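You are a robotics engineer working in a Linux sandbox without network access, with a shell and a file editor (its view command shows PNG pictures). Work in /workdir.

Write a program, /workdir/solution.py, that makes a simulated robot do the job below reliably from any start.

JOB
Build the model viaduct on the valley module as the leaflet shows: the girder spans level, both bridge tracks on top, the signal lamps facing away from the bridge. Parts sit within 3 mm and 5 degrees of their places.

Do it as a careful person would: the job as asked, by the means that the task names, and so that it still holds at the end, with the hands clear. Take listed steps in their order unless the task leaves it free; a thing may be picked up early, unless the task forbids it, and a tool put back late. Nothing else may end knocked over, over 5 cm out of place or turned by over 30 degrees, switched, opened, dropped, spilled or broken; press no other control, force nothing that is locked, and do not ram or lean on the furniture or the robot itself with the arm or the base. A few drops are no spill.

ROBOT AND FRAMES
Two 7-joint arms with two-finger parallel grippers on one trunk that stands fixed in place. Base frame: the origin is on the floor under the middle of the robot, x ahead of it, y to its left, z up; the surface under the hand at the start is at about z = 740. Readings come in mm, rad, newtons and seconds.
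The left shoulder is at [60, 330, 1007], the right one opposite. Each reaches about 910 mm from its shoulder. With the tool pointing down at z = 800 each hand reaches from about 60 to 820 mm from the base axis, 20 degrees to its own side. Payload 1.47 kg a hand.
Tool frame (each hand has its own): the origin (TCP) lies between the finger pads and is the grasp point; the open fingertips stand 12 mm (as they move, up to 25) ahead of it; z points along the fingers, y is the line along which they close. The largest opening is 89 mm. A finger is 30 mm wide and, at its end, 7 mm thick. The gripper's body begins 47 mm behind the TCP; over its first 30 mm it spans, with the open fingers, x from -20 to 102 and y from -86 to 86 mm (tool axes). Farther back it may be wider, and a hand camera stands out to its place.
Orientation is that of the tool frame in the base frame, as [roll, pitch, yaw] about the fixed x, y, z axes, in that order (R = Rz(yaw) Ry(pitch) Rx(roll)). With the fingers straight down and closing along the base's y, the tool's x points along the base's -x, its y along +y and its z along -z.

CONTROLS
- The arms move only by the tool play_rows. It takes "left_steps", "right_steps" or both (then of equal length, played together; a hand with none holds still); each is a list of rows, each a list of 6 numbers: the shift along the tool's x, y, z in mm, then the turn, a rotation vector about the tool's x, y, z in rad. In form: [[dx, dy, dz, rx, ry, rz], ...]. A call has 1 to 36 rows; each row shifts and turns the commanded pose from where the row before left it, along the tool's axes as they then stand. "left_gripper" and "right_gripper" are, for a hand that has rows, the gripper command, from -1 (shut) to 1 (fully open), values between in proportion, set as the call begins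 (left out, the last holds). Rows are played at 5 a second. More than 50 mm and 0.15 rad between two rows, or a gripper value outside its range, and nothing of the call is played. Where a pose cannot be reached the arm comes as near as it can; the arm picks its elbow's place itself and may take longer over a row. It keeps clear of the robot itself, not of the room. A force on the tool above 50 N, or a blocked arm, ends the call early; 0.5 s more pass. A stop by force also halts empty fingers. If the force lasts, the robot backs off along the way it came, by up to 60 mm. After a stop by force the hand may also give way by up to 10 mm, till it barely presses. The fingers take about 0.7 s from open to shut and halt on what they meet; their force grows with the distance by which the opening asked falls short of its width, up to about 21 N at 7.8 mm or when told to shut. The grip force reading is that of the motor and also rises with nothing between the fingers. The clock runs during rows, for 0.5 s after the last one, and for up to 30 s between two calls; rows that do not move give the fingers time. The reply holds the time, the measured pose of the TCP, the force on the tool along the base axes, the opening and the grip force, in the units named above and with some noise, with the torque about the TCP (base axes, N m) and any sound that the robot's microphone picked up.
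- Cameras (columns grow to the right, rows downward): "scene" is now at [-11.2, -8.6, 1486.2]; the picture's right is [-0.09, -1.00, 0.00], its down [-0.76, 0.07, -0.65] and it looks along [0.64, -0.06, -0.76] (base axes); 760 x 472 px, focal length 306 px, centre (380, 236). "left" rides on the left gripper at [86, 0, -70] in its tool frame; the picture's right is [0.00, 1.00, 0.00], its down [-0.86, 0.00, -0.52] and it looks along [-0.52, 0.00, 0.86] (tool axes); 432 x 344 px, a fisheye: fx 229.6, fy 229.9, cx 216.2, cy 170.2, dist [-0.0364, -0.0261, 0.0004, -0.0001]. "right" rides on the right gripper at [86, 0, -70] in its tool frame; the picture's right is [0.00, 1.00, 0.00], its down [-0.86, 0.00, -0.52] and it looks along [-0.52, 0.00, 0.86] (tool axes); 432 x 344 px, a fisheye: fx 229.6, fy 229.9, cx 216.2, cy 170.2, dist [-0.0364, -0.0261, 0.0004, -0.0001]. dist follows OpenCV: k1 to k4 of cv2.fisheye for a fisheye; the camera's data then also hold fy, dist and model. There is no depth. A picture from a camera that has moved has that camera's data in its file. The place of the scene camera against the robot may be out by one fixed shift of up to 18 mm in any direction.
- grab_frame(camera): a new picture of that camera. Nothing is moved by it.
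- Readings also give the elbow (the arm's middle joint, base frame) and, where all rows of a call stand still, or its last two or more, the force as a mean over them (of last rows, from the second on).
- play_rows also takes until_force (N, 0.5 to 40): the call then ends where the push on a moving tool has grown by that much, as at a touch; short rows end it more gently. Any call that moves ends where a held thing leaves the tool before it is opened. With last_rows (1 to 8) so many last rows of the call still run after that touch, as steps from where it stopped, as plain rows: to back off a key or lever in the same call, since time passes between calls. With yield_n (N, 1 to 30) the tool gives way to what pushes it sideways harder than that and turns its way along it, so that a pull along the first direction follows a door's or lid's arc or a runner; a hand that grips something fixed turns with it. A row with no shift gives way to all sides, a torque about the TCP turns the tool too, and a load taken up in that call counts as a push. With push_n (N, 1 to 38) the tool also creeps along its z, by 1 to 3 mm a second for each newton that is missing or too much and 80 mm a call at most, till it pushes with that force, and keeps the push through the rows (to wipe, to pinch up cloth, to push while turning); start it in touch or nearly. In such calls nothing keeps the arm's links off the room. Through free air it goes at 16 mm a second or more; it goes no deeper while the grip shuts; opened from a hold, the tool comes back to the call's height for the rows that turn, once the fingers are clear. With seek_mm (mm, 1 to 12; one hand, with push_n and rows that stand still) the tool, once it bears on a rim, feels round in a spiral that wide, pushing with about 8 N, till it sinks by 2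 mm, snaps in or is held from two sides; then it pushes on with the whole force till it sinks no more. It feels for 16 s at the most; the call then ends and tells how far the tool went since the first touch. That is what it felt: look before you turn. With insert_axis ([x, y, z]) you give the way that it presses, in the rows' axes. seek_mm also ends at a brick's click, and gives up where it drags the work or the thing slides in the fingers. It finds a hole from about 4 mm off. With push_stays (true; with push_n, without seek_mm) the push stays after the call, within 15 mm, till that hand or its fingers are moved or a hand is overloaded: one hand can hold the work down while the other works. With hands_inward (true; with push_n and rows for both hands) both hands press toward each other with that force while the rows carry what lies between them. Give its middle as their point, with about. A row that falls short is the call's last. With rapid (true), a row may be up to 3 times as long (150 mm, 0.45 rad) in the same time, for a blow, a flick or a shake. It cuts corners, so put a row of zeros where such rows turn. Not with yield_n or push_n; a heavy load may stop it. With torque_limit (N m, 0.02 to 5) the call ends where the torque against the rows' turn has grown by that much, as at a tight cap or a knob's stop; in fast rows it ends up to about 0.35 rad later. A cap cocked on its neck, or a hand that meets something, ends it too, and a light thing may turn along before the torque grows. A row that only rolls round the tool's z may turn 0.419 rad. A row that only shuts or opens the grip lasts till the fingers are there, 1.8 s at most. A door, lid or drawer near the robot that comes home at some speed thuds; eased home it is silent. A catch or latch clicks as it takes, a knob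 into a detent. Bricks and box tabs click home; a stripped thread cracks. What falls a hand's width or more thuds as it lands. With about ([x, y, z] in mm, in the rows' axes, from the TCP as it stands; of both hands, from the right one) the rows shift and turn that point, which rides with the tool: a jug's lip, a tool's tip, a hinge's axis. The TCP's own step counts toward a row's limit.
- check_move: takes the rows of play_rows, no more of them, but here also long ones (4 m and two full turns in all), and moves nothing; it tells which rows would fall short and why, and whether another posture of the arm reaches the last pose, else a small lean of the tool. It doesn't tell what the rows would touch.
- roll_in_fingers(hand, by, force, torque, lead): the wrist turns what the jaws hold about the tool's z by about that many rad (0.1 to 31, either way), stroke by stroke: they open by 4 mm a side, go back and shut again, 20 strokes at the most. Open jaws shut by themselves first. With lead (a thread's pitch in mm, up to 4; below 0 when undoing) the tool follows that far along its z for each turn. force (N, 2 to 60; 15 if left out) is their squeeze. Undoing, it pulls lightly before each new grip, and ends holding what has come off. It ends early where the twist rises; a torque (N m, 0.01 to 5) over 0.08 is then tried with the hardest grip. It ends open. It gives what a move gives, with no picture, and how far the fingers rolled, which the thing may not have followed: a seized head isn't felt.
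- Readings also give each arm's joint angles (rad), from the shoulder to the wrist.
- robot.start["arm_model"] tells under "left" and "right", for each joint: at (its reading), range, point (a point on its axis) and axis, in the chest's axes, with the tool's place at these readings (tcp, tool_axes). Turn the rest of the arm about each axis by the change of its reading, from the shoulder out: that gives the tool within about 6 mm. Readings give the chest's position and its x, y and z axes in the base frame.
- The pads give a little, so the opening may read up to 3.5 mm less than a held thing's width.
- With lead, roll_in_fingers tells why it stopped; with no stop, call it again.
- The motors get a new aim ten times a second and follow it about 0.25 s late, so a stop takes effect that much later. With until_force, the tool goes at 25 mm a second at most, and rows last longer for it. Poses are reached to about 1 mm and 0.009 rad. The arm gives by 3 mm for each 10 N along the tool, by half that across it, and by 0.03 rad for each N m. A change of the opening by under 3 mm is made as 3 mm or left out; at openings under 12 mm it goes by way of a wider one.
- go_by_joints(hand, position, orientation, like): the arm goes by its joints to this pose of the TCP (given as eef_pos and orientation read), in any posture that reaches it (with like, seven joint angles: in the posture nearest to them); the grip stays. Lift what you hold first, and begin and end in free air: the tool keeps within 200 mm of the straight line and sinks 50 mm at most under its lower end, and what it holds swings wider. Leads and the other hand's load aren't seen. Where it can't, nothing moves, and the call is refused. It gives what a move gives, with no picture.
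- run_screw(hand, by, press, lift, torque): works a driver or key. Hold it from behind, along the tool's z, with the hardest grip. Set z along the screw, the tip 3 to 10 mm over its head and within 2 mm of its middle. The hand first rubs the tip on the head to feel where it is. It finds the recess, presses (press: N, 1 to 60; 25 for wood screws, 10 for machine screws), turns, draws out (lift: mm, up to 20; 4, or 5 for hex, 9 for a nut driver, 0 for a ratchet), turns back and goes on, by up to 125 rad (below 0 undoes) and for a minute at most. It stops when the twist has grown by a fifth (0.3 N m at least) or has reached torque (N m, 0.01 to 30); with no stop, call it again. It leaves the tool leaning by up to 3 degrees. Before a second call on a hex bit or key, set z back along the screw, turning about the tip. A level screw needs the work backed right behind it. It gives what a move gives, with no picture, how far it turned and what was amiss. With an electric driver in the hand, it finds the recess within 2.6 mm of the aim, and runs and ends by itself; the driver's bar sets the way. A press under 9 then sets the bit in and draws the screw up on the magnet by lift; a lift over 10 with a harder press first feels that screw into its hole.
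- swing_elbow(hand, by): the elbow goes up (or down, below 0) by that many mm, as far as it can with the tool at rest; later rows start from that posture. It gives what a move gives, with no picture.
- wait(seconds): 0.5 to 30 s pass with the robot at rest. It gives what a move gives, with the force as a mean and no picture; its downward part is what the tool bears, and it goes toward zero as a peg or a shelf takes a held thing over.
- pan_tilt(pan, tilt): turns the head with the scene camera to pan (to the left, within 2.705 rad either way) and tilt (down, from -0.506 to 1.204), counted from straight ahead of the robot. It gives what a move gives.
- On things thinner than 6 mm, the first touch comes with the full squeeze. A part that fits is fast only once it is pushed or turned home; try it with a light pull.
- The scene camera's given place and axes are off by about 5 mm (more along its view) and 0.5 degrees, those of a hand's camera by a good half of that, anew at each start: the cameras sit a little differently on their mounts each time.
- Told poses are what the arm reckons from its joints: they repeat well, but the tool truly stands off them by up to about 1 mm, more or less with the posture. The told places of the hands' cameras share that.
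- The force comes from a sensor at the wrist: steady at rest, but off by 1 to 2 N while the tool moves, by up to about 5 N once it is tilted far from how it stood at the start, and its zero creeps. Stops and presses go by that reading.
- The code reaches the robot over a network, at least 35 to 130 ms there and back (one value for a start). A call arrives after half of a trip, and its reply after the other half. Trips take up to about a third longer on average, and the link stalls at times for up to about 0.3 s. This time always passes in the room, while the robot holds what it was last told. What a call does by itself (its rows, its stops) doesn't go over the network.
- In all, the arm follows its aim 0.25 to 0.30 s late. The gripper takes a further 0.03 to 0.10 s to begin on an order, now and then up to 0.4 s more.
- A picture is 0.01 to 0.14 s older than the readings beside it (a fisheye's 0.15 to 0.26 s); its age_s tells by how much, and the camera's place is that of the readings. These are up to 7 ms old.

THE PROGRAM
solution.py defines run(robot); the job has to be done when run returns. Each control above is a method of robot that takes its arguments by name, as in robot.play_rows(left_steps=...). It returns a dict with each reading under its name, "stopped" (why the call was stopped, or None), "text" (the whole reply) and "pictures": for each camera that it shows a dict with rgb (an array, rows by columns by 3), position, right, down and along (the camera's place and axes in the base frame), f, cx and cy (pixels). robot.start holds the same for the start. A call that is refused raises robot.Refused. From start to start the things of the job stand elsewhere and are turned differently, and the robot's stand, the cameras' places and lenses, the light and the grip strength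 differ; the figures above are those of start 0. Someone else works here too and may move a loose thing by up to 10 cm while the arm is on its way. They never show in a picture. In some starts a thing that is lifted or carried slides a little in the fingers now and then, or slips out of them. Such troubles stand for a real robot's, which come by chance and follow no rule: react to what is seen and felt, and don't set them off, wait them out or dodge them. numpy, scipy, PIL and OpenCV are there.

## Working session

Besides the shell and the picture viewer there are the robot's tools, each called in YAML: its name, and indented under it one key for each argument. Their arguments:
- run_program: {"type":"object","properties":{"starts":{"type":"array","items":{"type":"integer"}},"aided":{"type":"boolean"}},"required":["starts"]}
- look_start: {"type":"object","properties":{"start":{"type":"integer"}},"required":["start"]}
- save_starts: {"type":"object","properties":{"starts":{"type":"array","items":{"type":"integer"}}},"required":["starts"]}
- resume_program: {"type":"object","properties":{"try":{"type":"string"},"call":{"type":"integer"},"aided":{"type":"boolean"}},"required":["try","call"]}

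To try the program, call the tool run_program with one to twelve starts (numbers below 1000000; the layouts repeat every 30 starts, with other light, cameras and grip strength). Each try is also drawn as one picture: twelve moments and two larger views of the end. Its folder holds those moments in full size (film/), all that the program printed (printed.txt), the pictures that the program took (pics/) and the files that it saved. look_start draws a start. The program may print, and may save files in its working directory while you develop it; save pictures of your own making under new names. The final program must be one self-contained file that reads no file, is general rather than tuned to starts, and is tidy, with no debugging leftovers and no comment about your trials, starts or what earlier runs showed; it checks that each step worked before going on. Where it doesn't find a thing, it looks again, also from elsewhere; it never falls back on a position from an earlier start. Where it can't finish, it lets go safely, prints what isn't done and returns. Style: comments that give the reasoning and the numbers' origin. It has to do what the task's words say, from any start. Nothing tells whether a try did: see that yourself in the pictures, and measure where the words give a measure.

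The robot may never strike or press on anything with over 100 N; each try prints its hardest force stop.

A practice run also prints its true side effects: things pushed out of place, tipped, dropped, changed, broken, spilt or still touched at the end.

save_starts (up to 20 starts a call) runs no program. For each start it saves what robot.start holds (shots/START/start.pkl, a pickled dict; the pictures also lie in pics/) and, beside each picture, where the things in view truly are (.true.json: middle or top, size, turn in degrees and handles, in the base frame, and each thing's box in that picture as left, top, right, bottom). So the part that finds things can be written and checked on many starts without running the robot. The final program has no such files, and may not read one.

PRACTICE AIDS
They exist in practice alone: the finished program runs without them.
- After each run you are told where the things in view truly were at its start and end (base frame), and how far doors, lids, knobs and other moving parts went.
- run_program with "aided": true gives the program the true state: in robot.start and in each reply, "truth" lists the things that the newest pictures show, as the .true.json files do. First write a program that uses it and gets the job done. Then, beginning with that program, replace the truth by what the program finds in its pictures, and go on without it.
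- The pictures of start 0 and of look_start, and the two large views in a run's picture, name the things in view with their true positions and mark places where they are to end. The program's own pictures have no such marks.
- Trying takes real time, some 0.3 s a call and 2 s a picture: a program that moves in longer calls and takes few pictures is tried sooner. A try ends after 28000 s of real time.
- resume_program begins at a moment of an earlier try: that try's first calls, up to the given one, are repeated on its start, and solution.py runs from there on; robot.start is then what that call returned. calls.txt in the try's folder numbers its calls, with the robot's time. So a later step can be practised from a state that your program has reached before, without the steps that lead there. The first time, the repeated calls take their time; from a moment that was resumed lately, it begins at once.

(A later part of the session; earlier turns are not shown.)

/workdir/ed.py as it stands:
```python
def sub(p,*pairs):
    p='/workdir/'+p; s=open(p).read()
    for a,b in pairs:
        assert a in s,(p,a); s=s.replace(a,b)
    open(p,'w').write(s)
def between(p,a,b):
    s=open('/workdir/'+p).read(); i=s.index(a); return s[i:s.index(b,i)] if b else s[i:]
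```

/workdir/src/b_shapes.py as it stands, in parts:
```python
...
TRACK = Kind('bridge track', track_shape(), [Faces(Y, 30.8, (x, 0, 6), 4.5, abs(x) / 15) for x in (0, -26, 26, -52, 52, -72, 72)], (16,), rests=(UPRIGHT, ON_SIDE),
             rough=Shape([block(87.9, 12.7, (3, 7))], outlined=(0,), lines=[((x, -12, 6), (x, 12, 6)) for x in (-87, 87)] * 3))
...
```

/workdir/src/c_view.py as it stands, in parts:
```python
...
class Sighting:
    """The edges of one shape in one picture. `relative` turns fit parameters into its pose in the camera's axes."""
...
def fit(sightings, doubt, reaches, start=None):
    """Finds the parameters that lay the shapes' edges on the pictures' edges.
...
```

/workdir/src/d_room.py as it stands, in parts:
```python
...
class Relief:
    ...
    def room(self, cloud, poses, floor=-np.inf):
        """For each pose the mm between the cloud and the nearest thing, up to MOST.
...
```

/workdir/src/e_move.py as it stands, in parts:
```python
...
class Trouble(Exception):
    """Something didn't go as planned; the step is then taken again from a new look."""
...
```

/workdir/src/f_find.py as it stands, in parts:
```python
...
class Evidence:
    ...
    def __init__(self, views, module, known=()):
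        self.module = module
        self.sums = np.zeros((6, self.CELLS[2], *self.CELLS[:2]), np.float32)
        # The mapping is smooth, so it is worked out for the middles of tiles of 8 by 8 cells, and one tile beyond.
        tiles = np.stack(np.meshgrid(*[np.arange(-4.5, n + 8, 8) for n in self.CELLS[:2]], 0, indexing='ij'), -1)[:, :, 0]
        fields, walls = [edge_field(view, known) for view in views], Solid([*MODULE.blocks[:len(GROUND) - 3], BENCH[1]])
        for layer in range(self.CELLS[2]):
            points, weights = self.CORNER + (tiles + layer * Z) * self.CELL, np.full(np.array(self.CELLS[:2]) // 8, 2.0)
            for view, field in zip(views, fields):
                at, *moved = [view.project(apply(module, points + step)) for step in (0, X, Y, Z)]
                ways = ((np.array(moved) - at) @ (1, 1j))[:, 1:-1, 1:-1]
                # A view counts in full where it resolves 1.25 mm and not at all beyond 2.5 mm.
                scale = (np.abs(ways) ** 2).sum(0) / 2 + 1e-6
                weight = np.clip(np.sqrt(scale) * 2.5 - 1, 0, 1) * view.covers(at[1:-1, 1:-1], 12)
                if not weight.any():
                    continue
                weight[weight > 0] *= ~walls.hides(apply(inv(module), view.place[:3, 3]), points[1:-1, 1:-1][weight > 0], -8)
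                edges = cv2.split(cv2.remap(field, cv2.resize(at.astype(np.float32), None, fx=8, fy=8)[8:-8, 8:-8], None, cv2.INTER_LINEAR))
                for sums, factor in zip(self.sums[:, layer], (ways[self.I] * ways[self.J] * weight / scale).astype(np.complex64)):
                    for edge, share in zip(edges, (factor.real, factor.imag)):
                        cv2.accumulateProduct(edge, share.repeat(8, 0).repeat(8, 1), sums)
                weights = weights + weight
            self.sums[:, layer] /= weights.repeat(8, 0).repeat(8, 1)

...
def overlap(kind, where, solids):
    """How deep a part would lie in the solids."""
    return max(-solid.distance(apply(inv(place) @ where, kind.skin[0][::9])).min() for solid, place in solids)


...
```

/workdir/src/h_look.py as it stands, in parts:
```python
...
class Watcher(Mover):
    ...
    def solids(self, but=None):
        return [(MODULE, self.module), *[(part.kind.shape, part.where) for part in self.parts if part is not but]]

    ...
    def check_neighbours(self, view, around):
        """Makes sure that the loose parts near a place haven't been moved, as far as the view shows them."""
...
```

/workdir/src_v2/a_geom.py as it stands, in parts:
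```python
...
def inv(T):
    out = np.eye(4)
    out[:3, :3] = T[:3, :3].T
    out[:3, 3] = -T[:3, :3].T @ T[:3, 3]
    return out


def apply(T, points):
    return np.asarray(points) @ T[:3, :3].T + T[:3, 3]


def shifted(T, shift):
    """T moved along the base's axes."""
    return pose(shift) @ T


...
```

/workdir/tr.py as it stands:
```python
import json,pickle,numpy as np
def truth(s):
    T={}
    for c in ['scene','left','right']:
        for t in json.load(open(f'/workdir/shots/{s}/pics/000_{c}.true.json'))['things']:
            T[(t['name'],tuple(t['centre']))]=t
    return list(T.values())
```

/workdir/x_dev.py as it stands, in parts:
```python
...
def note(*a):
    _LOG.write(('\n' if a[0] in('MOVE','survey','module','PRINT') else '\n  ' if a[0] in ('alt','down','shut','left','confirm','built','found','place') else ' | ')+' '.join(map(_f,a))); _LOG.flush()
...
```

```bash
cd /workdir && sed -n 246,295p src/f_find.py; cat src/h_look.py
```

```text
Find = collections.namedtuple('Find', 'support kind where')


def best_of(finds, wanted):
    """One kind fits some edges of another, but the true kind has the better support and takes the place."""
    found, left = [], collections.Counter(wanted)
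    for find in sorted(finds, key=lambda find: -find.support):
        if left[find.kind] and find.support > 0.47 and all(
                max(overlap(a.kind, a.where, [(b.kind.hull, b.where)]) for a, b in ((find, other), (other, find))) < 3.5 for other in found):
            found.append(find)
            left[find.kind] -= 1
    return found


def tested(kind, guess, views, others, doubt):
    """The finds that come of a guess, if some views show it and it doesn't lie inside something."""
    near = nearest_views(views, apply(guess, kind.middle), others)
    if len(near) < 2 or overlap(kind, guess, others) > 8:
        return []
    where, support = refine(kind, guess, near, others, doubt)
    if 0.4 < support < 0.75:
        where, support = measure(kind, where, near, others, doubt)
    # Upside down, a span shows only edges that it also has when upright; so it has to fit much better that way.
    return [Find(support - 0.12 * (where[2, 2] < -0.75), kind, where)] * bool(overlap(kind, where, others) < 4 and height_of(kind.corners, where) > -4)


def search(views, module, wanted, others, seats):
    """Finds as many parts of each kind as are wanted. Gives the finds, and places that may hold more.

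    Most parts stand on the table. Only if some are not plainly there, it tries the empty seats and
    all places with edges that nothing known explains.
    """
    evidence, finds, heaps = Evidence(views, module), [], []
    for kind, count in wanted.items():
        for guess, turn in itertools.product(evidence.standing(kind, count + 5), kind.lookalikes):
            finds += tested(kind, guess @ turn, views, others, STANDING)
    sure = [find for find in best_of(finds, wanted) if find.support > SURE]
    if missing := wanted - collections.Counter(find.kind for find in sure):
        known = others + [(find.kind.shape, find.where) for find in sure]
        evidence, relief = Evidence(views, module, known), Relief(module, [*known, (Solid(BENCH), module)])
        heaps = evidence.heaps(relief, 14)
        for kind in missing:
            guesses = sorted((guess for heap in heaps for guess in evidence.lying(kind, heap, 3)), key=lambda guess: -guess[0])
            # A part lies on something; the edges of other things also line up in mid-air.
            guesses = [guess for _, guess in guesses if relief.room(kind.cloud, guess, floor=6)[0] < 6]
            for guess in guesses[:8 * missing[kind]] + [seat for other, seat in seats if other is kind]:
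                finds += tested(kind, guess, views, known, ANYHOW)
    return best_of(finds, wanted), [apply(module, middle) for middle, _ in heaps]


# ---------------------------------------------------------------- keeping track of where things are

# Where the left hand's camera stands for a survey, in the module's frame, and which way it looks; the
# right hand's views are their mirror images. Together they show every part of the table from several sides.
SURVEY = [((-260, 60, 250), 0), ((-250, 290, 250), 0), ((-60, 320, 250), 0), ((-75, 60, 215), 0), ((-130, 10, 250), 90),
          ((0, 0, 220), 90), ((-10, 190, 270), 90), ((-110, 430, 250), 270), ((20, 410, 250), 270), ((0, 130, 220), 270)]


class Watcher(Mover):
    def __init__(self, robot):
        super().__init__(robot)
        self.module = None
        self.parts = []         # those that lie at known places
        self.stale = True       # whether the table has to be surveyed before the next move

    def solids(self, but=None):
        return [(MODULE, self.module), *[(part.kind.shape, part.where) for part in self.parts if part is not but]]

    def built(self, but=None):
        return [(MODULE, self.module), *[(part.kind.shape, part.where) for part in self.parts
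                                         if part.step is not None and part is not but]]

    def seat_of(self, step):
        _, at, degrees = STEPS[step]
        return self.module @ pose(at) @ turn_z(degrees)

    def enter(self, part, where):
        """Takes a measured pose for a part's place, and tells from it whether the part is built in or stands on the table."""
        kind, part.step = part.kind, None
        for step, degrees in itertools.product(range(len(STEPS)), kind.turns):
            seat = self.seat_of(step) @ turn_z(degrees)
            shift, turn = gap(seat @ pose(kind.middle), where @ pose(kind.middle))
            # The job allows 3 mm and 5 degrees. Sockets, pins and girders hold a part that is down within 3 degrees,
            # which is finer than it can be measured on a signal; an end that has caught stands 4.5 mm high or more.
            ends = apply(where, [(x, 0, 0) for x in (kind.low[0], kind.high[0])])[:, 2] - seat[2, 3]
            if STEPS[step][0] is kind and shift < 2.8 and turn < 15 and where[2, 2] > np.cos(np.radians(4.5)) and ends.max() < 2.2:
                part.where, part.step = seat, step
                return
        if stands(where):
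            where = on_table(*where[:2, 3], np.degrees(np.arctan2(where[1, 0], where[0, 0])))
        height = height_of(kind.corners, where)
        part.where = shifted(where, (0, 0, -height * (height < 1.5)))

    def viewpoint(self, hand, camera, heading):
        """A pose with the fingers down and the camera at a place, facing about the heading; None if there is none in easy reach."""
        poses = [camera @ pose((0, 0, higher)) @ turn_z(heading + more * hand.side) @ DOWN @ pose(-MOUNT[:3, 3])
                 for higher in (0, 40, 80) for more in (0, 15, -15, 30, -30, 45)]
        joints = hand.inverse(poses)
        good = (joints[:, 2] == 0) & (joints[:, 6] < 2.2) & (self.relief.room(self.cloud(hand), poses) >= 8)
        return poses[good.argmax()] if good.any() else None

    def views_round(self, point, above, count, views=(), but=None):
        """Adds close pictures of a place to those given till there are so many, from sides as far apart as can be reached."""
        views, others, options = list(views), self.solids(but), []
        for hand, heading in itertools.product(self.hands, range(0, 360, 30)):
            poses = [pose(point + (0, 0, above + up)) @ turn_z(heading) @ pose((-back, 0, 0)) @ DOWN
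                     for up, back in ((0, -10), (35, 0), (10, 55), (70, 0), (45, 70), (110, 0), (60, 130))]
            for rank, (tool, joints) in enumerate(zip(poses, hand.inverse(poses))):
                if (joints[2] == 0 and self.relief.room(gripper_cloud(89), tool, floor=20)[0] >= 10 and not any(
                        solid.hides(apply(inv(place) @ tool, MOUNT[:3, 3]), apply(inv(place), [point]), -1)[0] for solid, place in others)):
                    options.append((hand, tool, joints, rank))
                    break

        def worth(option):
            hand, tool, joints, rank = option
            apart = min([gap(view.tool, tool)[1] for view in views] + [90 if count < 3 else 180])
            return apart - 6 * rank - 30 * hand.parked - 3 * np.abs(joints - self.read(hand, 'joint angles')).max()

        while len(views) < count and options:
            hand, tool, _, _ = options.pop(max(range(len(options)), key=lambda i: worth(options[i])))
            if self.opening(hand) < 85:
                self.fingers(hand, 89)
            self.travel(hand, tool)
            views.append(self.look(hand))
            # The arm's small errors move its camera; what stands fast round the place shows by how much.
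            views[-1].place = inv(site_shift(views[-1], pose(point), self.built(but), [])[0]) @ views[-1].place
        return views

    def examine(self, part, least):
        """Measures a part's pose from close by, and gives the pictures. With less than the least support it counts as lost."""
        self.relief = relief_of(self.module, self.parts)
        above = apply(part.where, part.kind.corners)[:, 2].max() - part.middle[2] + 45
        views = []
        for count, enough in ((2, SURE), (4, least)):
            views = self.views_round(part.middle, above, count, views, part)
            where, support = measure(part.kind, part.where, views, self.solids(but=part), ANYHOW)
            D = inv(part.where @ pose(part.kind.middle)) @ where @ pose(part.kind.middle)
            note('left', D[:3, 3], np.degrees(turn_of(D)), support)
            if len(views) > 1 and support > enough:
                self.enter(part, where)
                return views
        self.parts.remove(part)
        return views

    def locate_module(self):
        """Finds the module from the head, then closely from a hand above it."""
        for hand in self.hands:
            self.travel(hand, hand.parking)
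        for (pan, tilt), hand in zip(((-0.1, 0.88), (0.15, 0.8), (-0.35, 0.95), (-0.1, 0.7)), self.hands[::-1] * 2):
            self.call('pan_tilt', pan=pan, tilt=tilt)
            self.call('wait', seconds=0.5)
            scene = View(self.robot.grab_frame(camera='scene')['pictures']['scene'])
            rough, support = find_module(scene, on_table(600, 0, 0), 250, 10)
            self.relief = relief_of(rough, self.parts)
            if support < 0.5 or (where := self.viewpoint(hand, rough @ pose((-206, 0, 330)), 0)) is None:
                continue
            self.travel(hand, where)
            view = self.look(hand)
            module, support = calibrate([view], find_module(view, rough, 40, 4)[0])
            note('module', module[:2, 3], turn_of(module)[2], support)
            if support > 0.65:
                return module
            self.travel(hand, hand.parking)
        raise Trouble('the valley module was not found')

    def overview(self):
        """Pictures of the whole table from both hands; they also fix the module's pose and the cameras' own errors."""
        if self.module is None:
            self.module = self.locate_module()
        # Until the parts are found, one may stand anywhere on the table.
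        self.relief = Relief(self.module, [*self.solids(), (Solid([*BENCH, block(215, 430, (0, 102))]), self.module)])
        views = []
        for hand in self.hands:
            self.fingers(hand, 89)
            for (x, y, z), heading in SURVEY:
                where = self.viewpoint(hand, self.module @ pose((x, y * hand.side, z)), heading * hand.side)
                if where is not None:
                    self.travel(hand, where)
                    views.append(self.look(hand))
        self.module, support = calibrate(views, self.module, self.solids()[1:])
        note('survey', len(views), self.module[:2, 3], turn_of(self.module)[2], support)
        if support < 0.6:
            self.module = None
            raise Trouble('the module is no longer where it was')
        return views

    def check_built(self, views):
        """Makes sure that what was built in still sits right; what the views leave in doubt is looked at closely."""
        for part in self.parts:
            part.where = self.seat_of(part.step)
        for part in list(self.parts):
            others, step = self.solids(but=part), part.step
            where, support = refine(part.kind, part.where, nearest_views(views, part.middle, others[:1]), others, ANYHOW / 2)
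            self.enter(part, where)
            note('built', part.kind.name, gap(self.seat_of(step), where), support, part.step == step)
            if part.step != step or support < 0.5:
                part.where, part.step = self.seat_of(step), step
                views += self.examine(part, 0.54)

    def open_steps(self):
        return sorted(set(range(len(STEPS))) - {part.step for part in self.parts})

    def missing(self):
        return collections.Counter(kind for kind, _, _ in STEPS) - collections.Counter(part.kind for part in self.parts)

    def survey(self):
        """Checks what is built in and finds the other parts. While any is missing, it looks closely at likely places."""
        self.parts = [part for part in self.parts if part.step is not None]
        views, visited = self.overview(), []
        self.check_built(views)
        for _ in range(4):
            if not self.missing():
                break
            seats = [(STEPS[step][0], self.seat_of(step)) for step in self.open_steps()]
            finds, places = search(views, self.module, self.missing(), self.solids(), seats)
            found = [Part(find.kind, find.where) for find in finds]
            self.parts += found
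            for part, find in zip(found, finds):
                note('found', find.kind.name, find.support, find.where[:3, 3], find.where[2, :3])
                if find.support < SURE or not stands(find.where):
                    # No other pose fits better, so less support will do.
                    views += self.examine(part, 0.51)
            self.relief = relief_of(self.module, self.parts)
            # A part that has just slipped most likely lies near where it was last held.
            places = [place for place in sorted(places, key=lambda place: np.linalg.norm((place - self.last_held)[:2]))
                      if all(np.linalg.norm(place - other) > 50 for other in visited)]
            for place in places[:3] if self.missing() else ():
                note('place', place)
                visited.append(place)
                views += self.views_round(place, 105, 3)
        if self.missing():
            raise Trouble('not found: ' + ', '.join(kind.name for kind in self.missing().elements()))
        self.stale = False

    def confirm(self, part, view):
        """Whether a part still shows where it is thought to be; if it stands on the table, its pose is made more exact."""
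        where, support = refine(part.kind, part.where, [view], self.solids(but=part), STANDING / 2, (3, 2, 1.5))
        note('confirm', part.kind.name, gap(part.where, where), support)
        if support > 0.5 and stands(part.where):
            part.where = where
        return support > 0.38

    def check_neighbours(self, view, around):
        """Makes sure that the loose parts near a place haven't been moved, as far as the view shows them."""
        for part in self.parts:
            if part.step is not None or np.linalg.norm(part.where[:2, 3] - around[:2, 3]) > 180:
                continue
            sighting = Sighting(view, part.kind.rough, part.where, lambda x: inv(view.place) @ shifted(part.where, (*x, 0)), self.solids(but=part))
            if len(sighting.points) > 0.3 * len(part.kind.rough.points):
                support = fit([sighting], (1, 1), (2, 1.5))[1]
                note('near', part.kind.name, support)
                if support < 0.3:
                    self.stale = True
                    view.hand.balks.append(part.middle)
                    raise Trouble(f'another part, the {part.kind.name}, has been moved')
```

```bash
cd /workdir && cat src/i_job.py; cat ed.py x_dev.py x_drop.py mk.py notes.py fin.py
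```

```text
# ---------------------------------------------------------------- the job

def track_entry(place, module):
    """The poses by which a track goes into its seat.

    Both tracks together have under 2 mm of play between the abutments. So the outer end goes down
    first, 3 mm short, and slides up to the abutment; then the inner end, 12 mm higher so far, follows.
    """
    out = np.sign(place[:3, 0] @ (place - module)[:3, 3])
    end = pose((out * TRACK.high[0], 0, 0))
    return [place @ end @ pose((out * on, 0, up)) @ turn_y(out * degrees) @ inv(end)
            for on, up, degrees in ((-3, 11, 4), (-3, 1, 4), (1, 1, 4), (1, 1, 0), (1, -1.5, 0))]


class Builder(Watcher):

    # ------------------------------------------------------------ taking a part

    def pick(self, move):
        hand, part, grip = move.hand, move.part, move.grip
        self.relief = relief_of(self.module, self.parts)
        self.fingers(hand, grip.opening)
        tips = height_of(gripper_cloud(grip.opening), part.where @ grip.onset)
        close = apply(part.where, part.kind.corners)[:, 2].max() - TABLE + 12 - tips
        # Someone may move the part while the arm is on its way, so it is looked at from high up and again from close by.
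        high = max(40, CARRY - tips, close)
        self.travel(hand, shifted(part.where @ grip.onset, (0, 0, high)))
        view = self.look(hand)
        self.check_neighbours(view, part.where)
        self.stale = not self.confirm(part, view)
        if not self.stale and high > close + 13:
            self.stale = bool(self.lower(hand, shifted(part.where @ grip.onset, (0, 0, close)), step=8.0))
            self.stale |= not self.confirm(part, self.look(hand))
        if self.stale:
            raise Trouble(f'the {part.kind.name} has been moved')
        self.stale = True
        if self.lower(hand, part.where @ grip.onset, step=4.0, until_force=6):
            raise Trouble(f'the fingers met something beside the {part.kind.name}')
        dx, _, dz = (inv(part.where @ grip.onset) @ self.tool(hand))[:3, 3]
        self.fingers(hand, 0)
        note('shut', self.read(hand, 'width'), self.read(hand, 'gripper_force'), self.read(hand, 'wrist_force'))
        if not max(1.0, grip.width - 3.6) < self.read(hand, 'width') < min(grip.width + 5, grip.opening - 2):
            self.fingers(hand, grip.opening)
            raise Trouble(f'the fingers did not close on the {part.kind.name}')
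        self.parts.remove(part)
        self.relief, self.stale = relief_of(self.module, self.parts), False
        hand.part, hand.hold, hand.grip = part, inv(grip.tool @ pose((dx, 0, dz))), grip
        hand.looks, hand.balks, part.step = None, [], None
        self.sight(hand)
        if stopped := self.rise(hand, max(40, CARRY - height_of(part.kind.cloud, part.where))):
            raise Trouble(f'lifting the {part.kind.name}: {stopped}')

    # ------------------------------------------------------------ setting a part down

    def sight(self, hand):
        """Looks at the held part. Gives the picture and the hold as it appears there."""
        view, kind = self.look(hand), hand.part.kind
        hold, support, slid = find_in_hand(kind, hand.hold, hand.looks, view, self.solids())
        note('hold', (inv(hand.hold) @ hold)[:3, 3], np.degrees(turn_of(inv(hand.hold) @ hold)), support, 'SLID' * slid)
        hand.hold, hand.looks = hold if slid else hand.hold, looks_of(kind, view.tool @ hold, view)
        return view, hold

    def line_up(self, hand, goal, seated, height):
        """Holds the part square at a height over its place. Gives that place, and the tool's pose that would set it there."""
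        for _ in range(3):
            (view, hold), place = self.sight(hand), goal
            if seated:
                place = site_shift(view, goal, self.built(), [(hand.part.kind.shape, view.tool @ hold)])[0] @ goal
            elif not self.stale:
                self.check_neighbours(view, goal)
            tool, held = place @ inv(hold), self.tool(hand) @ hold
            room = self.relief.room(gripper_cloud(release_opening(hand.grip)), tool)[0]
            if (room < 0 or np.isnan(hand.inverse(tool)[0, 0])) and len(hand.balks) < 3:
                hand.balks.append(goal[:3, 3])
                raise Trouble(f'the {hand.part.kind.name} has slid too far in the fingers')
            off = inv(place) @ held
            # The arm ignores turns under 0.009 rad, so small ones are left: what counts is where the part's foot lands.
            askew = np.abs(turn_of(off))
            note('off', off[:3, 3], turn_of(off) * 1000)
            if np.linalg.norm((held - place)[:2, 3]) < 4 and askew.max() < 0.02 and askew[2] * hand.part.kind.high[0] < 0.5:
                tool[:3, :3], tool[:3, 3] = self.commanded(hand)[:3, :3], self.tool(hand)[:3, 3] + place[:3, 3] - held[:3, 3]
                break
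            # A wider swing out and back gets the arm to make even a small turn.
            over = shifted(place, (0, 0, height))
            self.slide(hand, shifted(over, (0, 0, 3)) @ turn_z(1.2) @ inv(hold), over @ inv(hold), step=6.0)
        return place, tool

    def seat(self, hand, goal):
        """Lowers the held part into its seat from pause to pause. Where it catches, it tries again a little to the side."""
        kind = hand.part.kind
        heights = (approach_height(kind, goal), *kind.pauses, -1.5)
        self.travel(hand, shifted(goal @ inv(hand.hold), (0, 0, heights[0])))
        for upper, lower in zip(heights, heights[1:]):
            # The hand's camera judges worst along the pads, so most tries go that way.
            for along, across in ((0, 0), (1, 0), (-1, 0), (0, 0.9), (0, -0.9), (2.2, 0), (-2.2, 0), (0, 0)):
                place, tool = self.line_up(hand, goal, True, upper)
                aside = across * tool[:3, 1] + along * np.cross(tool[:3, 1], Z)
                way = track_entry(place, self.module) if kind is TRACK and lower < 0 else [shifted(place, (0, 0, lower))]
                stopped = self.lower(hand, *[shifted(p @ inv(place) @ tool, aside) for p in way], step=1.2 if upper < 32 else 4.0, until_force=8)
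                above = self.tool(hand)[2, 3] - tool[2, 3]
                note('down', lower, (self.tool(hand) - tool)[:3, 3], bool(stopped), self.read(hand, 'wrist_force'), self.read(hand, 'moment') * 1000)
                # A part that has caught stands at least 4.7 mm high, the depth of a track's keel.
                if above < max(3.2, lower + 2.5):
                    break
                self.rise(hand, max(3, upper - above))
            else:
                self.stale = True
                raise Trouble(f'the {kind.name} does not go in')

    def stand(self, hand, goal):
        """Lowers the held part till it bears on the table."""
        self.travel(hand, shifted(goal @ inv(hand.hold), (0, 0, CARRY)))
        _, tool = self.line_up(hand, goal, False, CARRY)
        if not self.lower(hand, shifted(tool, (0, 0, 12)), step=4.0, until_force=5):
            self.lower(hand, shifted(tool, (0, 0, -2)), step=1.2, until_force=5)
        note('down', (self.tool(hand) - tool)[:3, 3])
        if self.tool(hand)[2, 3] > tool[2, 3] + 5 and len(hand.balks) < 3:
            hand.balks.append(goal[:3, 3])
            self.stale = True
            raise Trouble(f'something lies where the {hand.part.kind.name} was to stand')

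    def draw_up(self, hand):
        self.rise(hand, max(40, CARRY - height_of(self.cloud(hand), self.tool(hand))))

    def set_down(self, hand, goal, seated):
        """Brings the held part to its place, lets go and looks whether it stands there."""
        part = hand.part
        (self.seat if seated else self.stand)(hand, goal)
        hand.part, part.where = None, goal
        self.fingers(hand, release_opening(hand.grip))
        self.draw_up(hand)
        self.parts.append(part)
        self.examine(part, 0.56)
        if part not in self.parts:
            raise Trouble(f'the {part.kind.name} did not stay where it was put')
        if seated and part.step is None:
            raise Trouble(f'the {part.kind.name} does not sit right')

    # ------------------------------------------------------------ the leaflet's steps

    def planner(self, part, without=None):
        return Planner(self.hands, self.module, [other for other in self.parts if other is not without], part)

    def plan(self, step):
        """The next move toward a step: with a part that goes there, or with another that is in the way."""
        kind, seat = STEPS[step][0], self.seat_of(step)
        # A part that lies astray comes first; otherwise seats and parts both go from left to right.
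        loose = sorted((part for part in self.parts if part.kind is kind and part.step is None),
                       key=lambda part: (stands(part.where), -part.where[1, 3]))
        for part in loose:
            others = [other for other in self.parts if other is not part]
            on_top = lying_over(kind, part.where, others) + lying_over(kind, seat, others)
            if on_top:
                move = self.planner(max(on_top, key=lambda other: other.middle[2])).to_table(avoid=[part.middle])
            else:
                move = self.planner(part).toward(seat)
            if np.isfinite(move.cost):
                return move
        for part in loose:
            def distance(other):
                return min(other.kind.hull.distance(apply(inv(other.where), [part.middle, seat[:3, 3]])))

            for other in sorted((other for other in self.parts if other is not part and distance(other) < 130), key=distance):
                if np.isfinite(self.planner(part, other).toward(seat).cost) and not lying_over(other.kind, other.where, set(self.parts) - {other}):
                    if np.isfinite((move := self.planner(other).to_table(avoid=[part.middle])).cost):
                        return move
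        self.stale = True
        raise Trouble(f'no {kind.name} lies within reach')

    def recover(self):
        """Leaves the hands empty and clear after a trouble: what is still held is set down on the table."""
        self.call('wait', seconds=1.0)
        for hand in self.hands:
            if height_of(self.cloud(hand), self.tool(hand)) < 160:
                self.draw_up(hand)
            if hand.part is not None:
                # With no better place, it goes back to where it came from.
                goal = self.planner(hand.part).to_table(avoid=hand.balks).goal
                self.set_down(hand, hand.part.where if goal is None else goal, False)

    def advance(self):
        """Makes one move toward the first open step."""
        move = self.plan(self.open_steps()[0])
        note('MOVE', move.part.kind.name, move.hand.name, move.cost, move.grip.width, np.degrees(np.arccos(-(move.part.where @ move.grip.tool)[2, 2].clip(-1, 1))), move.seated, self.reading['clock'])
        self.pick(move)
        self.set_down(move.hand, move.goal, move.seated)

    def build(self):
        """Takes the steps in their order and surveys the finished viaduct once more. Gives up where a trouble keeps coming back."""
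        troubles, troubled = collections.Counter(), False
        for _ in range(80):
            try:
                if troubled:
                    self.recover()
                    troubled = False
                if self.stale or self.missing():
                    self.survey()
                if not self.open_steps():
                    return
                self.advance()
                self.stale |= not self.open_steps()
            except Trouble as trouble:
                print(trouble)
                troubled, key = True, (str(trouble), len(self.open_steps()))
                troubles[key] += 1
                if troubles[key] > 5:
                    return

    def withdraw(self):
        """Sets down what is still held and parks both arms."""
        for _ in range(5):
            try:
                if any(hand.part for hand in self.hands):
                    self.recover()
                for hand in self.hands:
                    self.travel(hand, hand.parking)
                return
            except Trouble as trouble:
                print(trouble)


def run(robot):
    builder = Builder(robot)
    builder.build()
    builder.withdraw()
    for step in builder.open_steps():
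        print(f'Not done: step {step + 1} ({STEPS[step][0].name}).')
def sub(p,*pairs):
    p='/workdir/'+p; s=open(p).read()
    for a,b in pairs:
        assert a in s,(p,a); s=s.replace(a,b)
    open(p,'w').write(s)
def between(p,a,b):
    s=open('/workdir/'+p).read(); i=s.index(a); return s[i:s.index(b,i)] if b else s[i:]
import pickle,traceback,time
_LOG=open('notes.txt','w'); _REC=[]
def _f(a):
    if isinstance(a,str) or isinstance(a,(bool,int,np.bool_)): return str(a)
    a=np.asarray(a,float)
    return f'{float(a):.2f}' if a.ndim==0 else '['+' '.join(f'{v:.1f}' for v in a)+']'
def note(*a):
    _LOG.write(('\n' if a[0] in('MOVE','survey','module','PRINT') else '\n  ' if a[0] in ('alt','down','shut','left','confirm','built','found','place') else ' | ')+' '.join(map(_f,a))); _LOG.flush()
_print=print
def print(*a): _print(*a); note('PRINT',*map(str,a))
class Spy:
    def __init__(s,r): s.r=r; s.start=r.start; s.Refused=r.Refused; s.pic=None; s.n=0
    def __getattr__(s,n):
        def f(**k):
            o=getattr(s.r,n)(**k); s.n+=1
            if n=='grab_frame': s.pic=o
            elif o['stopped'] and 'as much as was asked' not in o['stopped']: note('PRINT','call',s.n,n,o['stopped'][:100])
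            if 'heard' in o['text'] or 'sound' in o['text']: note('PRINT','call',s.n,str([l for l in o['text'].split('\n') if 'heard' in l or 'sound' in l]))
            return o
        return f
_look=Builder.look
def _spy_look(self,hand):
    v=_look(self,hand); o=self.robot.pic
    _REC.append(dict(pic=o['pictures'][hand.name],truth=o.get('truth'),hand=hand.name,tool=v.tool,corr=hand.correction.copy(),opening=self.opening(hand),module=self.module,call=self.robot.n,
        parts=[(p.kind.name,p.where,p.step is not None) for p in self.parts],held=hand.part and hand.part.kind.name,hold=hand.hold))
    note('#'+str(len(_REC)-1)); return v
Builder.look=_spy_look
_run=run
def run(robot):
    try: _run(Spy(robot))
    except Exception: _print(traceback.format_exc()[-100:]); note('PRINT',traceback.format_exc())
    pickle.dump(_REC,open('rec.pkl','wb')); _LOG.write('\n'); _LOG.close()
# dev only: lets parts fall at random moments of their carriage, to exercise the recovery
_rng=np.random.default_rng(); _DROPS=[0]
_rise=Builder.rise; _line=Builder.line_up
def _let_fall(self,hand):
    _DROPS[0]+=1; note('PRINT','DROP',hand.part.kind.name,np.round(self.tool(hand)[:3,3]).tolist())
    way=unit(_rng.normal(size=3)*(1,1,0)); R=self.tool(hand)[:3,:3]
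    turn=_rng.normal(size=3)*0.05
    self.robot.play_rows(**{f'{hand.name}_steps':[[*((way*_rng.uniform(0,6))@R).tolist(),*turn.clip(-.08,.08).tolist()]]*3,f'{hand.name}_gripper':(hand.grip.width+14)/44.5-1}); hand.aim=None
    self.fingers(hand,0)
def _drop_rise(self,hand,h):
    if hand.part and h>60 and _DROPS[0]<DROP_MAX and _rng.random()<DROP_P.get(hand.part.kind.name[:3],0) and not getattr(self,'_just',0):
        self._just=2; _rise(self,hand,_rng.uniform(.75,1.3)*h); _let_fall(self,hand)
    return _rise(self,hand,h)
def _drop_line(self,hand,goal,seated,height):
    if seated and height>33 and _DROPS[0]<DROP_MAX and _rng.random()<DROP_M*DROP_P.get(hand.part.kind.name[:3],0) and not getattr(self,'_just',0):
        self._just=2; self.slide(hand,shifted(self.tool(hand),(_rng.uniform(-60,0),_rng.uniform(-20,20),12))); _let_fall(self,hand)
    return _line(self,hand,goal,seated,height)
_sd=Builder.set_down
def _drop_sd(self,hand,goal,seated):
    _sd(self,hand,goal,seated)
    if seated: self._just=0
Builder.rise=_drop_rise; Builder.line_up=_drop_line; Builder.set_down=_drop_sd
DROP_MAX=4; DROP_M=0.3; DROP_P=dict(abu=.25,sho=.25,tal=.25,med=.25,gir=.15,bri=.25,sig=.4)
import sys,glob
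# usage: mk.py [extra files]; concatenates src and dev extras into solution.py
src=''.join(open(f).read() for f in sorted(glob.glob('/workdir/src/[a-y]_*.py')))
for f in sys.argv[1:]: src+='\n\n'+open(f).read()
open('/workdir/solution.py','w').write(src)
compile(src,'solution.py','exec'); print(len(src.splitlines()),'lines')
import sys,re
# compact view of a run's notes
for run in sys.argv[1:]:
    t=open(f'/workdir/runs/{run}/notes.txt').read(); print(run[4:],end=': '); line=[]
    for b in re.split(r'\n(?=MOVE|PRINT|survey|module)',t):
        h=b.split('\n')[0].split(' | ')[0]; n=re.findall(r'#(\d+)',b)
        if h.startswith('MOVE'):
            w=h.split(); d=re.findall(r'down (\S+) \[\S+ \S+ (\S+)\] (True|False)',b)
            bad=[(a+'@' if a!='-1.50' else '')+z for a,z,s in d if s=='True']
            cf=[float(x) for x in re.findall(r'confirm [a-z ]+\[.*?\] (\S+)',b)]; nr=[float(x) for x in re.findall(r'near [a-z ]+(\S+)',b)]
            hs=re.findall(r'hold \[(.*?)\] \[(.*?)\] (\S+) ?(SLID)?',b); lf=re.findall(r'left \[(.*?)\] \[(.*?)\] (\S+)',b)
            s=f"{w[1][:3]}{w[-6][0]}{float(w[-4]):.0f}/{float(w[-3]):.0f}{'' if w[-2]=='True' else 'T'}#{n[0] if n else ''}"
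            if bad: s+=' stuck '+','.join(bad)
            if cf and min(cf)<0.5: s+=f' conf {cf}'
            if nr and min(nr)<0.42: s+=f' near {min(nr)}'
            if any(x[3] for x in hs): s+=' SLID'+str([x[0] for x in hs if x[3]])
            if hs and min(float(x[2]) for x in hs)<0.55: s+=f' hold {min(float(x[2]) for x in hs)}'
            for l in lf:
                if float(l[2])<0.64 or max(abs(float(v)) for v in (l[0]+' '+l[1]).split()[:5])>2: s+=f' LEFT({l[0]}|{l[1]}|{l[2]})'
            line.append(s if ' ' in s or 'T#' in s else '.')
        elif h.startswith('PRINT call') or h.startswith('module'): continue
        elif 'refused leg' in h: line.append('R')
        elif h.startswith('survey'):
            bl=[f'{a[:3]}{g}{x}{ok[0]}' for a,g,x,ok in re.findall(r'built ([a-z ]+)(\[.*?\]) (\S+) (\S+)',b) if float(x)<0.55 or ok!='True']
            fd=[f'{a[:3]}{x}'+(u.replace(' ',',') if not u.endswith(' 1.0]') else '') for a,x,u in re.findall(r'found ([a-z ]+)(\S+) \[.*?\] (\[.*?\])',b) if float(x)<0.6 or not u.endswith(' 1.0]')]+['P']*b.count('place')
            line.append('<S '+' '.join(bl+fd+re.findall(r'left \[.*?\] \[.*?\] (\S+)',b))+'>')
        elif h.strip(): line.append('<'+h[:90].replace('PRINT ','')+('#'+n[0] if n else '')+'>')
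    print(' '.join(line))
# final truth of a recorded run against the seats; and where lost parts lie
exec(open('/workdir/dev.py').read())
import sys,os
for run in sys.argv[1:]:
    R=pickle.load(open(f'runs/{run}/rec.pkl','rb')); M=R[-1]['module']; Mt=on_table(round((M[0,3]-547)/50)*50+547,round((M[1,3]+40)/50)*50-40,0)
    T=truths(R,range(len(R)-20,len(R))); o=[]; worst=0; n=0
    for t in T:
        k=KINDS[t['name']]; d,a=min((np.linalg.norm(apply(Mt@pose(at),k.middle)-t['centre']),abs((t['yaw']-a+90)%(360/len(k.turns))-90)) for kk,at,a in STEPS if kk is k)
        if d<6:
            n+=1; worst=max(worst,d)
            if d>2.2 or a>3 or t['tilt']>1: o.append(f"{k.name[:3]} {d:.1f} {a:.0f} t{t['tilt']}")
        elif t['tilt']>0 or t['foot_top_z'][0]>741: o.append(f"LIES {k.name[:3]} {np.array(t['centre'])-Mt[:3,3]} t{t['tilt']} y{t['yaw']}")
    print(run,n,f'{worst:.1f}',*o)
```

```bash
cd /workdir && cat dev.py sh.py t2.py t1.py t25.py; ls runs | tail -20; ls runs/020_start20 | head
```

```text
import glob,pickle,vz,time
for _f in sorted(glob.glob('/workdir/src/[a-y]_*.py')): exec(compile(open(_f).read(),_f,'exec'))
np.set_printoptions(precision=1,suppress=True,linewidth=160)
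def wire(im,v,solid,T,s,col=(0,255,0)):
    for b in solid.blocks:
        for i,j,_,_ in EDGES:
            P=apply(T,b[i]+np.outer(np.linspace(0,1,12),b[j]-b[i])); C=apply(inv(v.place),P)
            if C[:,2].min()<5: continue
            cv2.polylines(im,[((v.project(P)+.5)*s*16).astype(np.int32)],False,col,1,cv2.LINE_AA,4)
def canvas(v,s=2): return cv2.resize(v.rgb.astype(np.uint8),None,fx=s,fy=s,interpolation=cv2.INTER_CUBIC)
def dots(im,g,x,s):
    if len(g.points):
        for p,q in zip(g.pixels(x),g.support(x)): cv2.circle(im,tuple(((p+.5)*s*16).astype(int)),18,(int(255*(1-q)),int(255*q),0),-1,cv2.LINE_AA,4)
KINDS={'short stone pier':SHORT,'medium stone pier':MEDIUM,'tall stone pier':TALL,'stone abutment':ABUTMENT,'girder span':SPAN,'bridge track':TRACK,'track signal':SIGNAL}
class H_:
    def __init__(s,n): s.name=n; s.correction=np.zeros(6)
def load_views(run):
    L=pickle.load(open(run+'/log.pkl','rb')); H={n:H_(n) for n in('left','right')}; V=[]; T={}
    for tag,cam,o,r in L:
        for t in o.get('truth',[]):
            if t['name'] in KINDS: T[tuple(t['centre'])]=(KINDS[t['name']],on_table(*t['centre'][:2],t['yaw']))
        v=View(o['pictures'][cam]); v.tag=tag
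        if cam=='scene': S=v; continue
        v.hand=H[cam]; v.in_front=[(gripper(round(r[cam+'_width'])),v.told@inv(MOUNT))]; V.append(v)
    return S,V,H,list(T.values())
def yaw(T): return np.degrees(np.arctan2(T[1,0],T[0,0]))
BYNAME={k.name:k for k in KINDS.values()}
class Rec(dict):
    def __missing__(r,key):
        assert key=='view'
        v=View(r['pic']); v.tool=r['tool']; v.place=nudged(v.told,r['corr']); v.in_front=[(gripper(r['opening']),v.told@inv(MOUNT))]; v.hand=_HH[r['hand']]
        if KEEP: r['view']=v
        return v
_HH={n:H_(n) for n in('left','right')}; KEEP=False
def rec(run): return [Rec(r) for r in pickle.load(open(f'/workdir/runs/{run}/rec.pkl','rb'))]
def show(R,idx,name='a',s=1.5,n=3,over=True,crop=None):
    ims=[]
    for i in idx:
        r=R[i]; v=r['view']; im=canvas(v,s)
        if over and r['held']: wire(im,v,BYNAME[r['held']].hull,v.tool@r['hold'],s,(255,255,0))
        im=np.ascontiguousarray(im[::-1,::-1])
        if crop: im=np.ascontiguousarray(im[int(crop[1]*s):int(crop[3]*s),int(crop[0]*s):int(crop[2]*s)])
        cv2.putText(im,str(i),(5,20),0,.7,(0,255,255),2); ims.append(im)
    vz.save(name,vz.tile(ims,n))
def note(*a): pass
def truths(R,idx):
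    T={}
    for i in idx:
        for t in R[i]['truth'] or []:
            if t['name'] in KINDS: T[tuple(t['centre'])]=t
    return list(T.values())
import sys
exec(open('/workdir/dev.py').read())
show(rec(sys.argv[1]),eval(sys.argv[2]),**eval('dict('+(sys.argv[3] if len(sys.argv)>3 else '')+')'))
exec(open('/workdir/dev.py').read())
import tr,sys
def layout(s):
    st=pickle.load(open(f'shots/{s}/start.pkl','rb'))
    W,_=find_module(View(st['pictures']['scene']),on_table(600,0,0),250,10)
    M=on_table(round((W[0,3]-547)/50)*50+547,round((W[1,3]+40)/50)*50-40,0)
    return st,M,[Part(KINDS[t['name']],on_table(*t['centre'][:2],t['yaw'])) for t in tr.truth(s) if t['name'] in KINDS]
def desc(m):
    if not np.isfinite(m.cost): return 'X'
    return f"{m.part.kind.name[:3]}{m.hand.name[0]}{m.grip.width:.0f}/{np.degrees(np.arccos(-(m.part.where@m.grip.tool)[2,2].clip(-1,1))):.0f}:{m.cost:.1f}"+('' if m.seated else 'T')+(f"G{gap(m.grip.tool,m.grip.onset)[1]:.0f}" if gap(m.grip.tool,m.grip.onset)[1]>1 else '')
if __name__=='__main__':
  for s in range(int(sys.argv[1]),30,2):
    st,M,parts=layout(s); hands=[Hand(st,n) for n in('left','right')]; o=[]; t=time.time()
    for n,(kind,at,turn) in enumerate(STEPS):
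        seat=M@pose(at)@turn_z(turn)
        c=sorted([p for p in parts if p.kind is kind and p.step is None],key=lambda p:-p.where[1,3])
        if not c: o.append('-'); continue
        assert not lying_over(kind,seat,[p for p in parts if p is not c[0]]),n
        for _ in range(3):
            m=Planner(hands,M,parts,c[0]).toward(seat); o.append(desc(m) if m.cost>3.2 or not m.seated else '.')
            if m.seated or not np.isfinite(m.cost): break
            c[0].where=m.goal
        c[0].where=seat; c[0].step=n
    print(s,*o,round(time.time()-t))
exec(open('/workdir/dev.py').read())
import sys
for run in sys.argv[1:]:
    R=rec(run); idx=range(1,21); V=[R[i]['view'] for i in idx]
    M,sup=calibrate(V,R[1]['module']); T=[(KINDS[t['name']],on_table(*t['centre'][:2],t['yaw'])) for t in truths(R,idx)]
    t=time.time(); o=[]
    for s,k,W in search(V,M,collections.Counter(k for k,_,_ in STEPS),[(MODULE,M)],[])[0]:
        d,P=min([(np.linalg.norm(W[:2,3]-P[:2,3]),P) for kk,P in T if kk is k],key=lambda a:a[0]); a=(yaw(W)-yaw(P)+90)%(360/len(k.turns))-90
        if s<0.66 or d>2.4 or abs(a)>2 or not stands(W): o.append(f'{k.name[:3]}{s*100:.0f}'+(f'({d:.1f},{a:.0f})' if d>2.4 or abs(a)>2 else '')+'L'*(not stands(W)))
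        else: o.append('.')
    print(run,len(o),*o,round(time.time()-t),'s')
exec(open('/workdir/dev.py').read())
import sys,os
out=[]; rng=np.random.default_rng(0)
for run in [r for r in sorted(os.listdir('runs')) if r[:3] in('019','020')][int(sys.argv[1])::2]:
    R=rec(run)
    for i,r in enumerate(R[:130]):
        if r['opening']>80 or i%2: continue
        v=r['view']; P=[(BYNAME[a],c,b) for a,c,b in r['parts'] if c is not None]
        for k,w,b in P:
            if b or np.linalg.norm(w[:2,3]-v.tool[:2,3])>180 or not any(KINDS.get(t['name']) is k and np.linalg.norm(t['centre']-apply(w,k.middle))<4 for t in r['truth']): continue
            oth=[(MODULE,r['module'])]+[(a.shape,c) for a,c,_ in P if c is not w]
            for name,shape in (('full',k.shape),):
              for moved in (0,1):
                a=rng.uniform(0,6.28); W=shifted(w,np.array([np.cos(a),np.sin(a),0])*rng.uniform(15,60)*moved)@turn_z(moved*rng.normal()*4)
                g=Sighting(v,shape,W,lambda x:inv(v.place)@shifted(W,(*x,0)),oth)
                if len(g.points)>(0.12 if k is TRACK else 0.3)*len(shape.points): out.append((k.name,name,moved,fit([g],(1,1),(2,1.5))[1]))
pickle.dump(out,open(f'o{sys.argv[1]}','wb'))
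017_start2
017_start3
017_start5
017_start6
017_start7
017_start8
018_start10
018_start9
019_start11
019_start12
019_start13
019_start14
019_start15
019_start16
019_start17
019_start18
020_start19
020_start20
020_start21
020_start22
calls.txt
film
film.png
notes.txt
pics
printed.txt
rec.pkl
solution.py
```

```bash
cd /workdir && cat > e1.py <<'EOF'
from ed import *
sub('src/h_look.py',
(between('src/h_look.py','    def check_neighbours',None),
'''    def check_neighbours(self, view, around):
        """Makes sure that the loose parts near a place haven't been moved, as far as the view shows them."""
        for part in self.parts:
            if (part.step is not None or np.linalg.norm(part.where[:2, 3] - around[:2, 3]) > 180
                    or any(np.linalg.norm(part.middle - place) < 3 for place in self.doubted)):
                continue
            shape = part.kind.shape
            sighting = Sighting(view, shape, part.where, lambda x: inv(view.place) @ shifted(part.where, (*x, 0)), self.solids(but=part))
            # Most edges of a track's sleepers are hidden from any side.
            if len(sighting.points) > (0.12 if part.kind is TRACK else 0.3) * len(shape.points):
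                support = fit([sighting], (1, 1), (2, 1.5))[1]
                note('near', part.kind.name, support)
                if support < 0.38:
                    self.stale = True
                    self.doubted.append(part.middle)
                    view.hand.balks.append(part.middle)
                    raise Trouble(f'another part, the {part.kind.name}, has been moved')
'''),
("""        self.stale = True       # whether""","""        self.doubted = []       # places at which a part once seemed to be gone; they are not doubted twice
        self.stale = True       # whether"""))
sub('src/i_job.py',("            elif not self.stale:\n                self.check_neighbours(view, goal)","            else:\n                self.check_neighbours(view, goal)"))
sub('src/f_find.py',(between('src/f_find.py','def best_of','def tested'),'''def clash(a, b):
    """Whether two finds take up the same room."""
    middles = [apply(find.where, find.kind.middle) for find in (a, b)]
    return np.linalg.norm(middles[0] - middles[1]) < 11 or max(overlap(p.kind, p.where, [(q.kind.hull, q.where)]) for p, q in ((a, b), (b, a))) > 3.5


def best_of(finds, wanted):
    """One kind fits some edges of another, but the true kind has the better support and takes the place."""
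    found, left = [], collections.Counter(wanted)
    for find in sorted(finds, key=lambda find: -find.support):
        if left[find.kind] and find.support > 0.47 and not any(clash(find, other) for other in found):
            found.append(find)
            left[find.kind] -= 1
    return found


'''),
("""            points, weights = self.CORNER + (tiles + layer * Z) * self.CELL, np.full(np.array(self.CELLS[:2]) // 8, 2.0)
""","""            # One or two views alone prove little, so two that show nothing are counted in.
            points, weights = self.CORNER + (tiles + layer * Z) * self.CELL, np.full(np.array(self.CELLS[:2]) // 8, 2.0)
"""))
EOF
python3 e1.py; python3 notes.py 020_start20 020_start21 020_start22 | cut -c1-2500; python3 fin.py 020_start19 020_start20 020_start21 020_start22
```

```text
start20: <S > abul24/20T#21 abul38/0#27 near 0.4 <DROP abutment [536.0 32.0 885.0]> <the abutment slipped out of the fingers#30> <S abu0.59[-1.0,0.0,0.3] P P P 0.59 0.58> girl28/10T#63 abur38/30T#69 LEFT(-5.2 1.1 -1.5|0.1 -2.6 1.5|0.35) LEFT(-5.5 0.9 -1.5|-0.8 -0.7 0.7|0.31) <the abutment did not stay where it was put#77> <S abu0.82[-1.0,0.0,0.0] 0.82> abur38/45T#99 . abur38/10#112 stuck 6.6 . <DROP short pier [661.0 -326.0 938.0]> <the short pier slipped out of the fingers#123> <S P P P P P P P P P P P P> <not found: short pier#172> <S P P P P P P P P P P P P> <not found: short pier#222> <S P P P P P P P P P P P P> <not found: short pier#271> <S P P P P P P P P P P P P> <not found: short pier#323> <S P P P P P P P P P P P P> <not found: short pier#374> <S P P P P P P P P P P P P> <not found: short pier> <Not done: step 3 (short pier).> <Not done: step 4 (tall pier).> <Not done: step 5 (medium pier).> <Not done: step 6 (girder span).> <Not done: step 7 (girder span).>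 <Not done: step 8 (girder span).> <Not done: step 9 (girder span).> <Not done: step 10 (bridge track).> <Not done: step 11 (bridge track).> <Not done: step 12 (signal).> <Not done: step 13 (signal).>
start21: <S > abul38/0#21 near 0.25 <another part, the bridge track, has been moved#22> <S > abul38/0#42 stuck 6.8 near 0.32 abur38/20T#50 SLID['-1.0 0.3 -0.5'] . <DROP abutment [403.0 -0.0 878.0]> <the abutment slipped out of the fingers#59> <S abu0.49[0.6,-0.8,-0.1] abu0.52[0.3,0.9,0.0] P P P P P P P P P P P P 0.30 0.48 0.53 0.45> <not found: abutment#121> <S P P P P P P P P P P P P> <not found: abutment#173> <S abu0.50 abu0.52[0.4,-0.4,0.9] P P P P P P P P P P P P 0.51 0.39 0.57 0.47> <not found: abutment#236> <S P P P P P P P P P P P P> <not found: abutment#289> <S P P P P P P P P P P P P> <not found: abutment#343> <S abu0.47 P P P P P P P P P P P P 0.52 0.42> <not found: abutment> <Not done: step 2 (abutment).> <Not done: step 3 (short pier).> <Not done: step 4 (tall pier).> <Not done: step 5 (medium pier).> <Not done: step 6 (girder span).> <Not done: step 7 (girder span).> <Not done: step 8 (girder span).> <Not done: step 9 (girder span).> <Not done: step 10 (bridge track).> <Not done: step 11 (bridge track).> <Not done: step 12 (signal).> <Not done: step 13 (signal).>
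start22: <S gir0.71[-0.0,0.0,-1.0] 0.78> abul38/10T#23 near 0.14 <another part, the signal, has been moved#27> <S gir0.72[-0.0,0.0,-1.0] 0.76> abul38/0#52 near 0.27 <another part, the bridge track, has been moved#53> <S > abul38/0#73 near 0.26 <another part, the bridge track, has been moved#74> <S > abul38/0#94 near 0.29 <another part, the bridge track, has been moved#95> <S > abul38/0#115 near 0.25 <another part, the bridge track, has been moved#116> <S > abul38/0#136 near 0.28 <another part, the bridge track, has been moved#137> <S > abul38/0#157 near 0.18 <another part, the bridge track, has been moved> <Not done: step 1 (abutment).> <Not done: step 2 (abutment).> <Not done: step 3 (short pier).> <Not done: step 4 (tall pier).> <Not done: step 5 (medium pier).> <Not done: step 6 (girder span).> <Not done: step 7 (girder span).> <Not done: step 8 (girder span).> <Not done: step 9 (girder span).> <Not done: step 10 (bridge track).> <Not done: step 11 (bridge track).> <Not done: step 12 (signal).> <Not done: step 13 (signal).>
020_start19 13 1.0
020_start20 2 1.1 LIES sho [ 146. -346.   19.] t90 y-113.0
020_start21 1 0.5 LIES abu [-259.  -62. -728.] t90 y172.0
020_start22 0 0.0
```

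```bash
cd /workdir && python3 sh.py 020_start20 "[141,142,143,140,147,148]" "s=1.2,n=3"; grep -n "place" runs/020_start20/notes.txt | sed -n 4,16p | cut -c1-80
```

```text
118:  place [644.6 -299.5 752.0] | #143 | #144 | #145
119:  place [570.7 -321.5 748.0] | #146 | #147 | #148
120:  place [604.7 -417.5 764.0] | #149 | #150 | #151
121:  place [756.6 -269.5 752.0] | #152 | #153
122:  place [764.7 -385.5 756.0] | #154 | #155
123:  place [824.6 -303.5 760.0] | #156
124:  place [710.7 -417.5 752.0] | #157 | #158 | #159
125:  place [490.7 -417.6 752.0] | #160 | #161 | #162
126:  place [494.6 -227.6 748.0] | #163 | #164 | #165
127:  place [824.7 -417.5 756.0] | #166
128:  place [718.6 -115.5 780.0] | #167 | #168 | #169
129:  place [824.6 262.5 764.0] | #170 | #171
144:  place [646.7 -299.6 748.0] | #192 | #193 | #194
```

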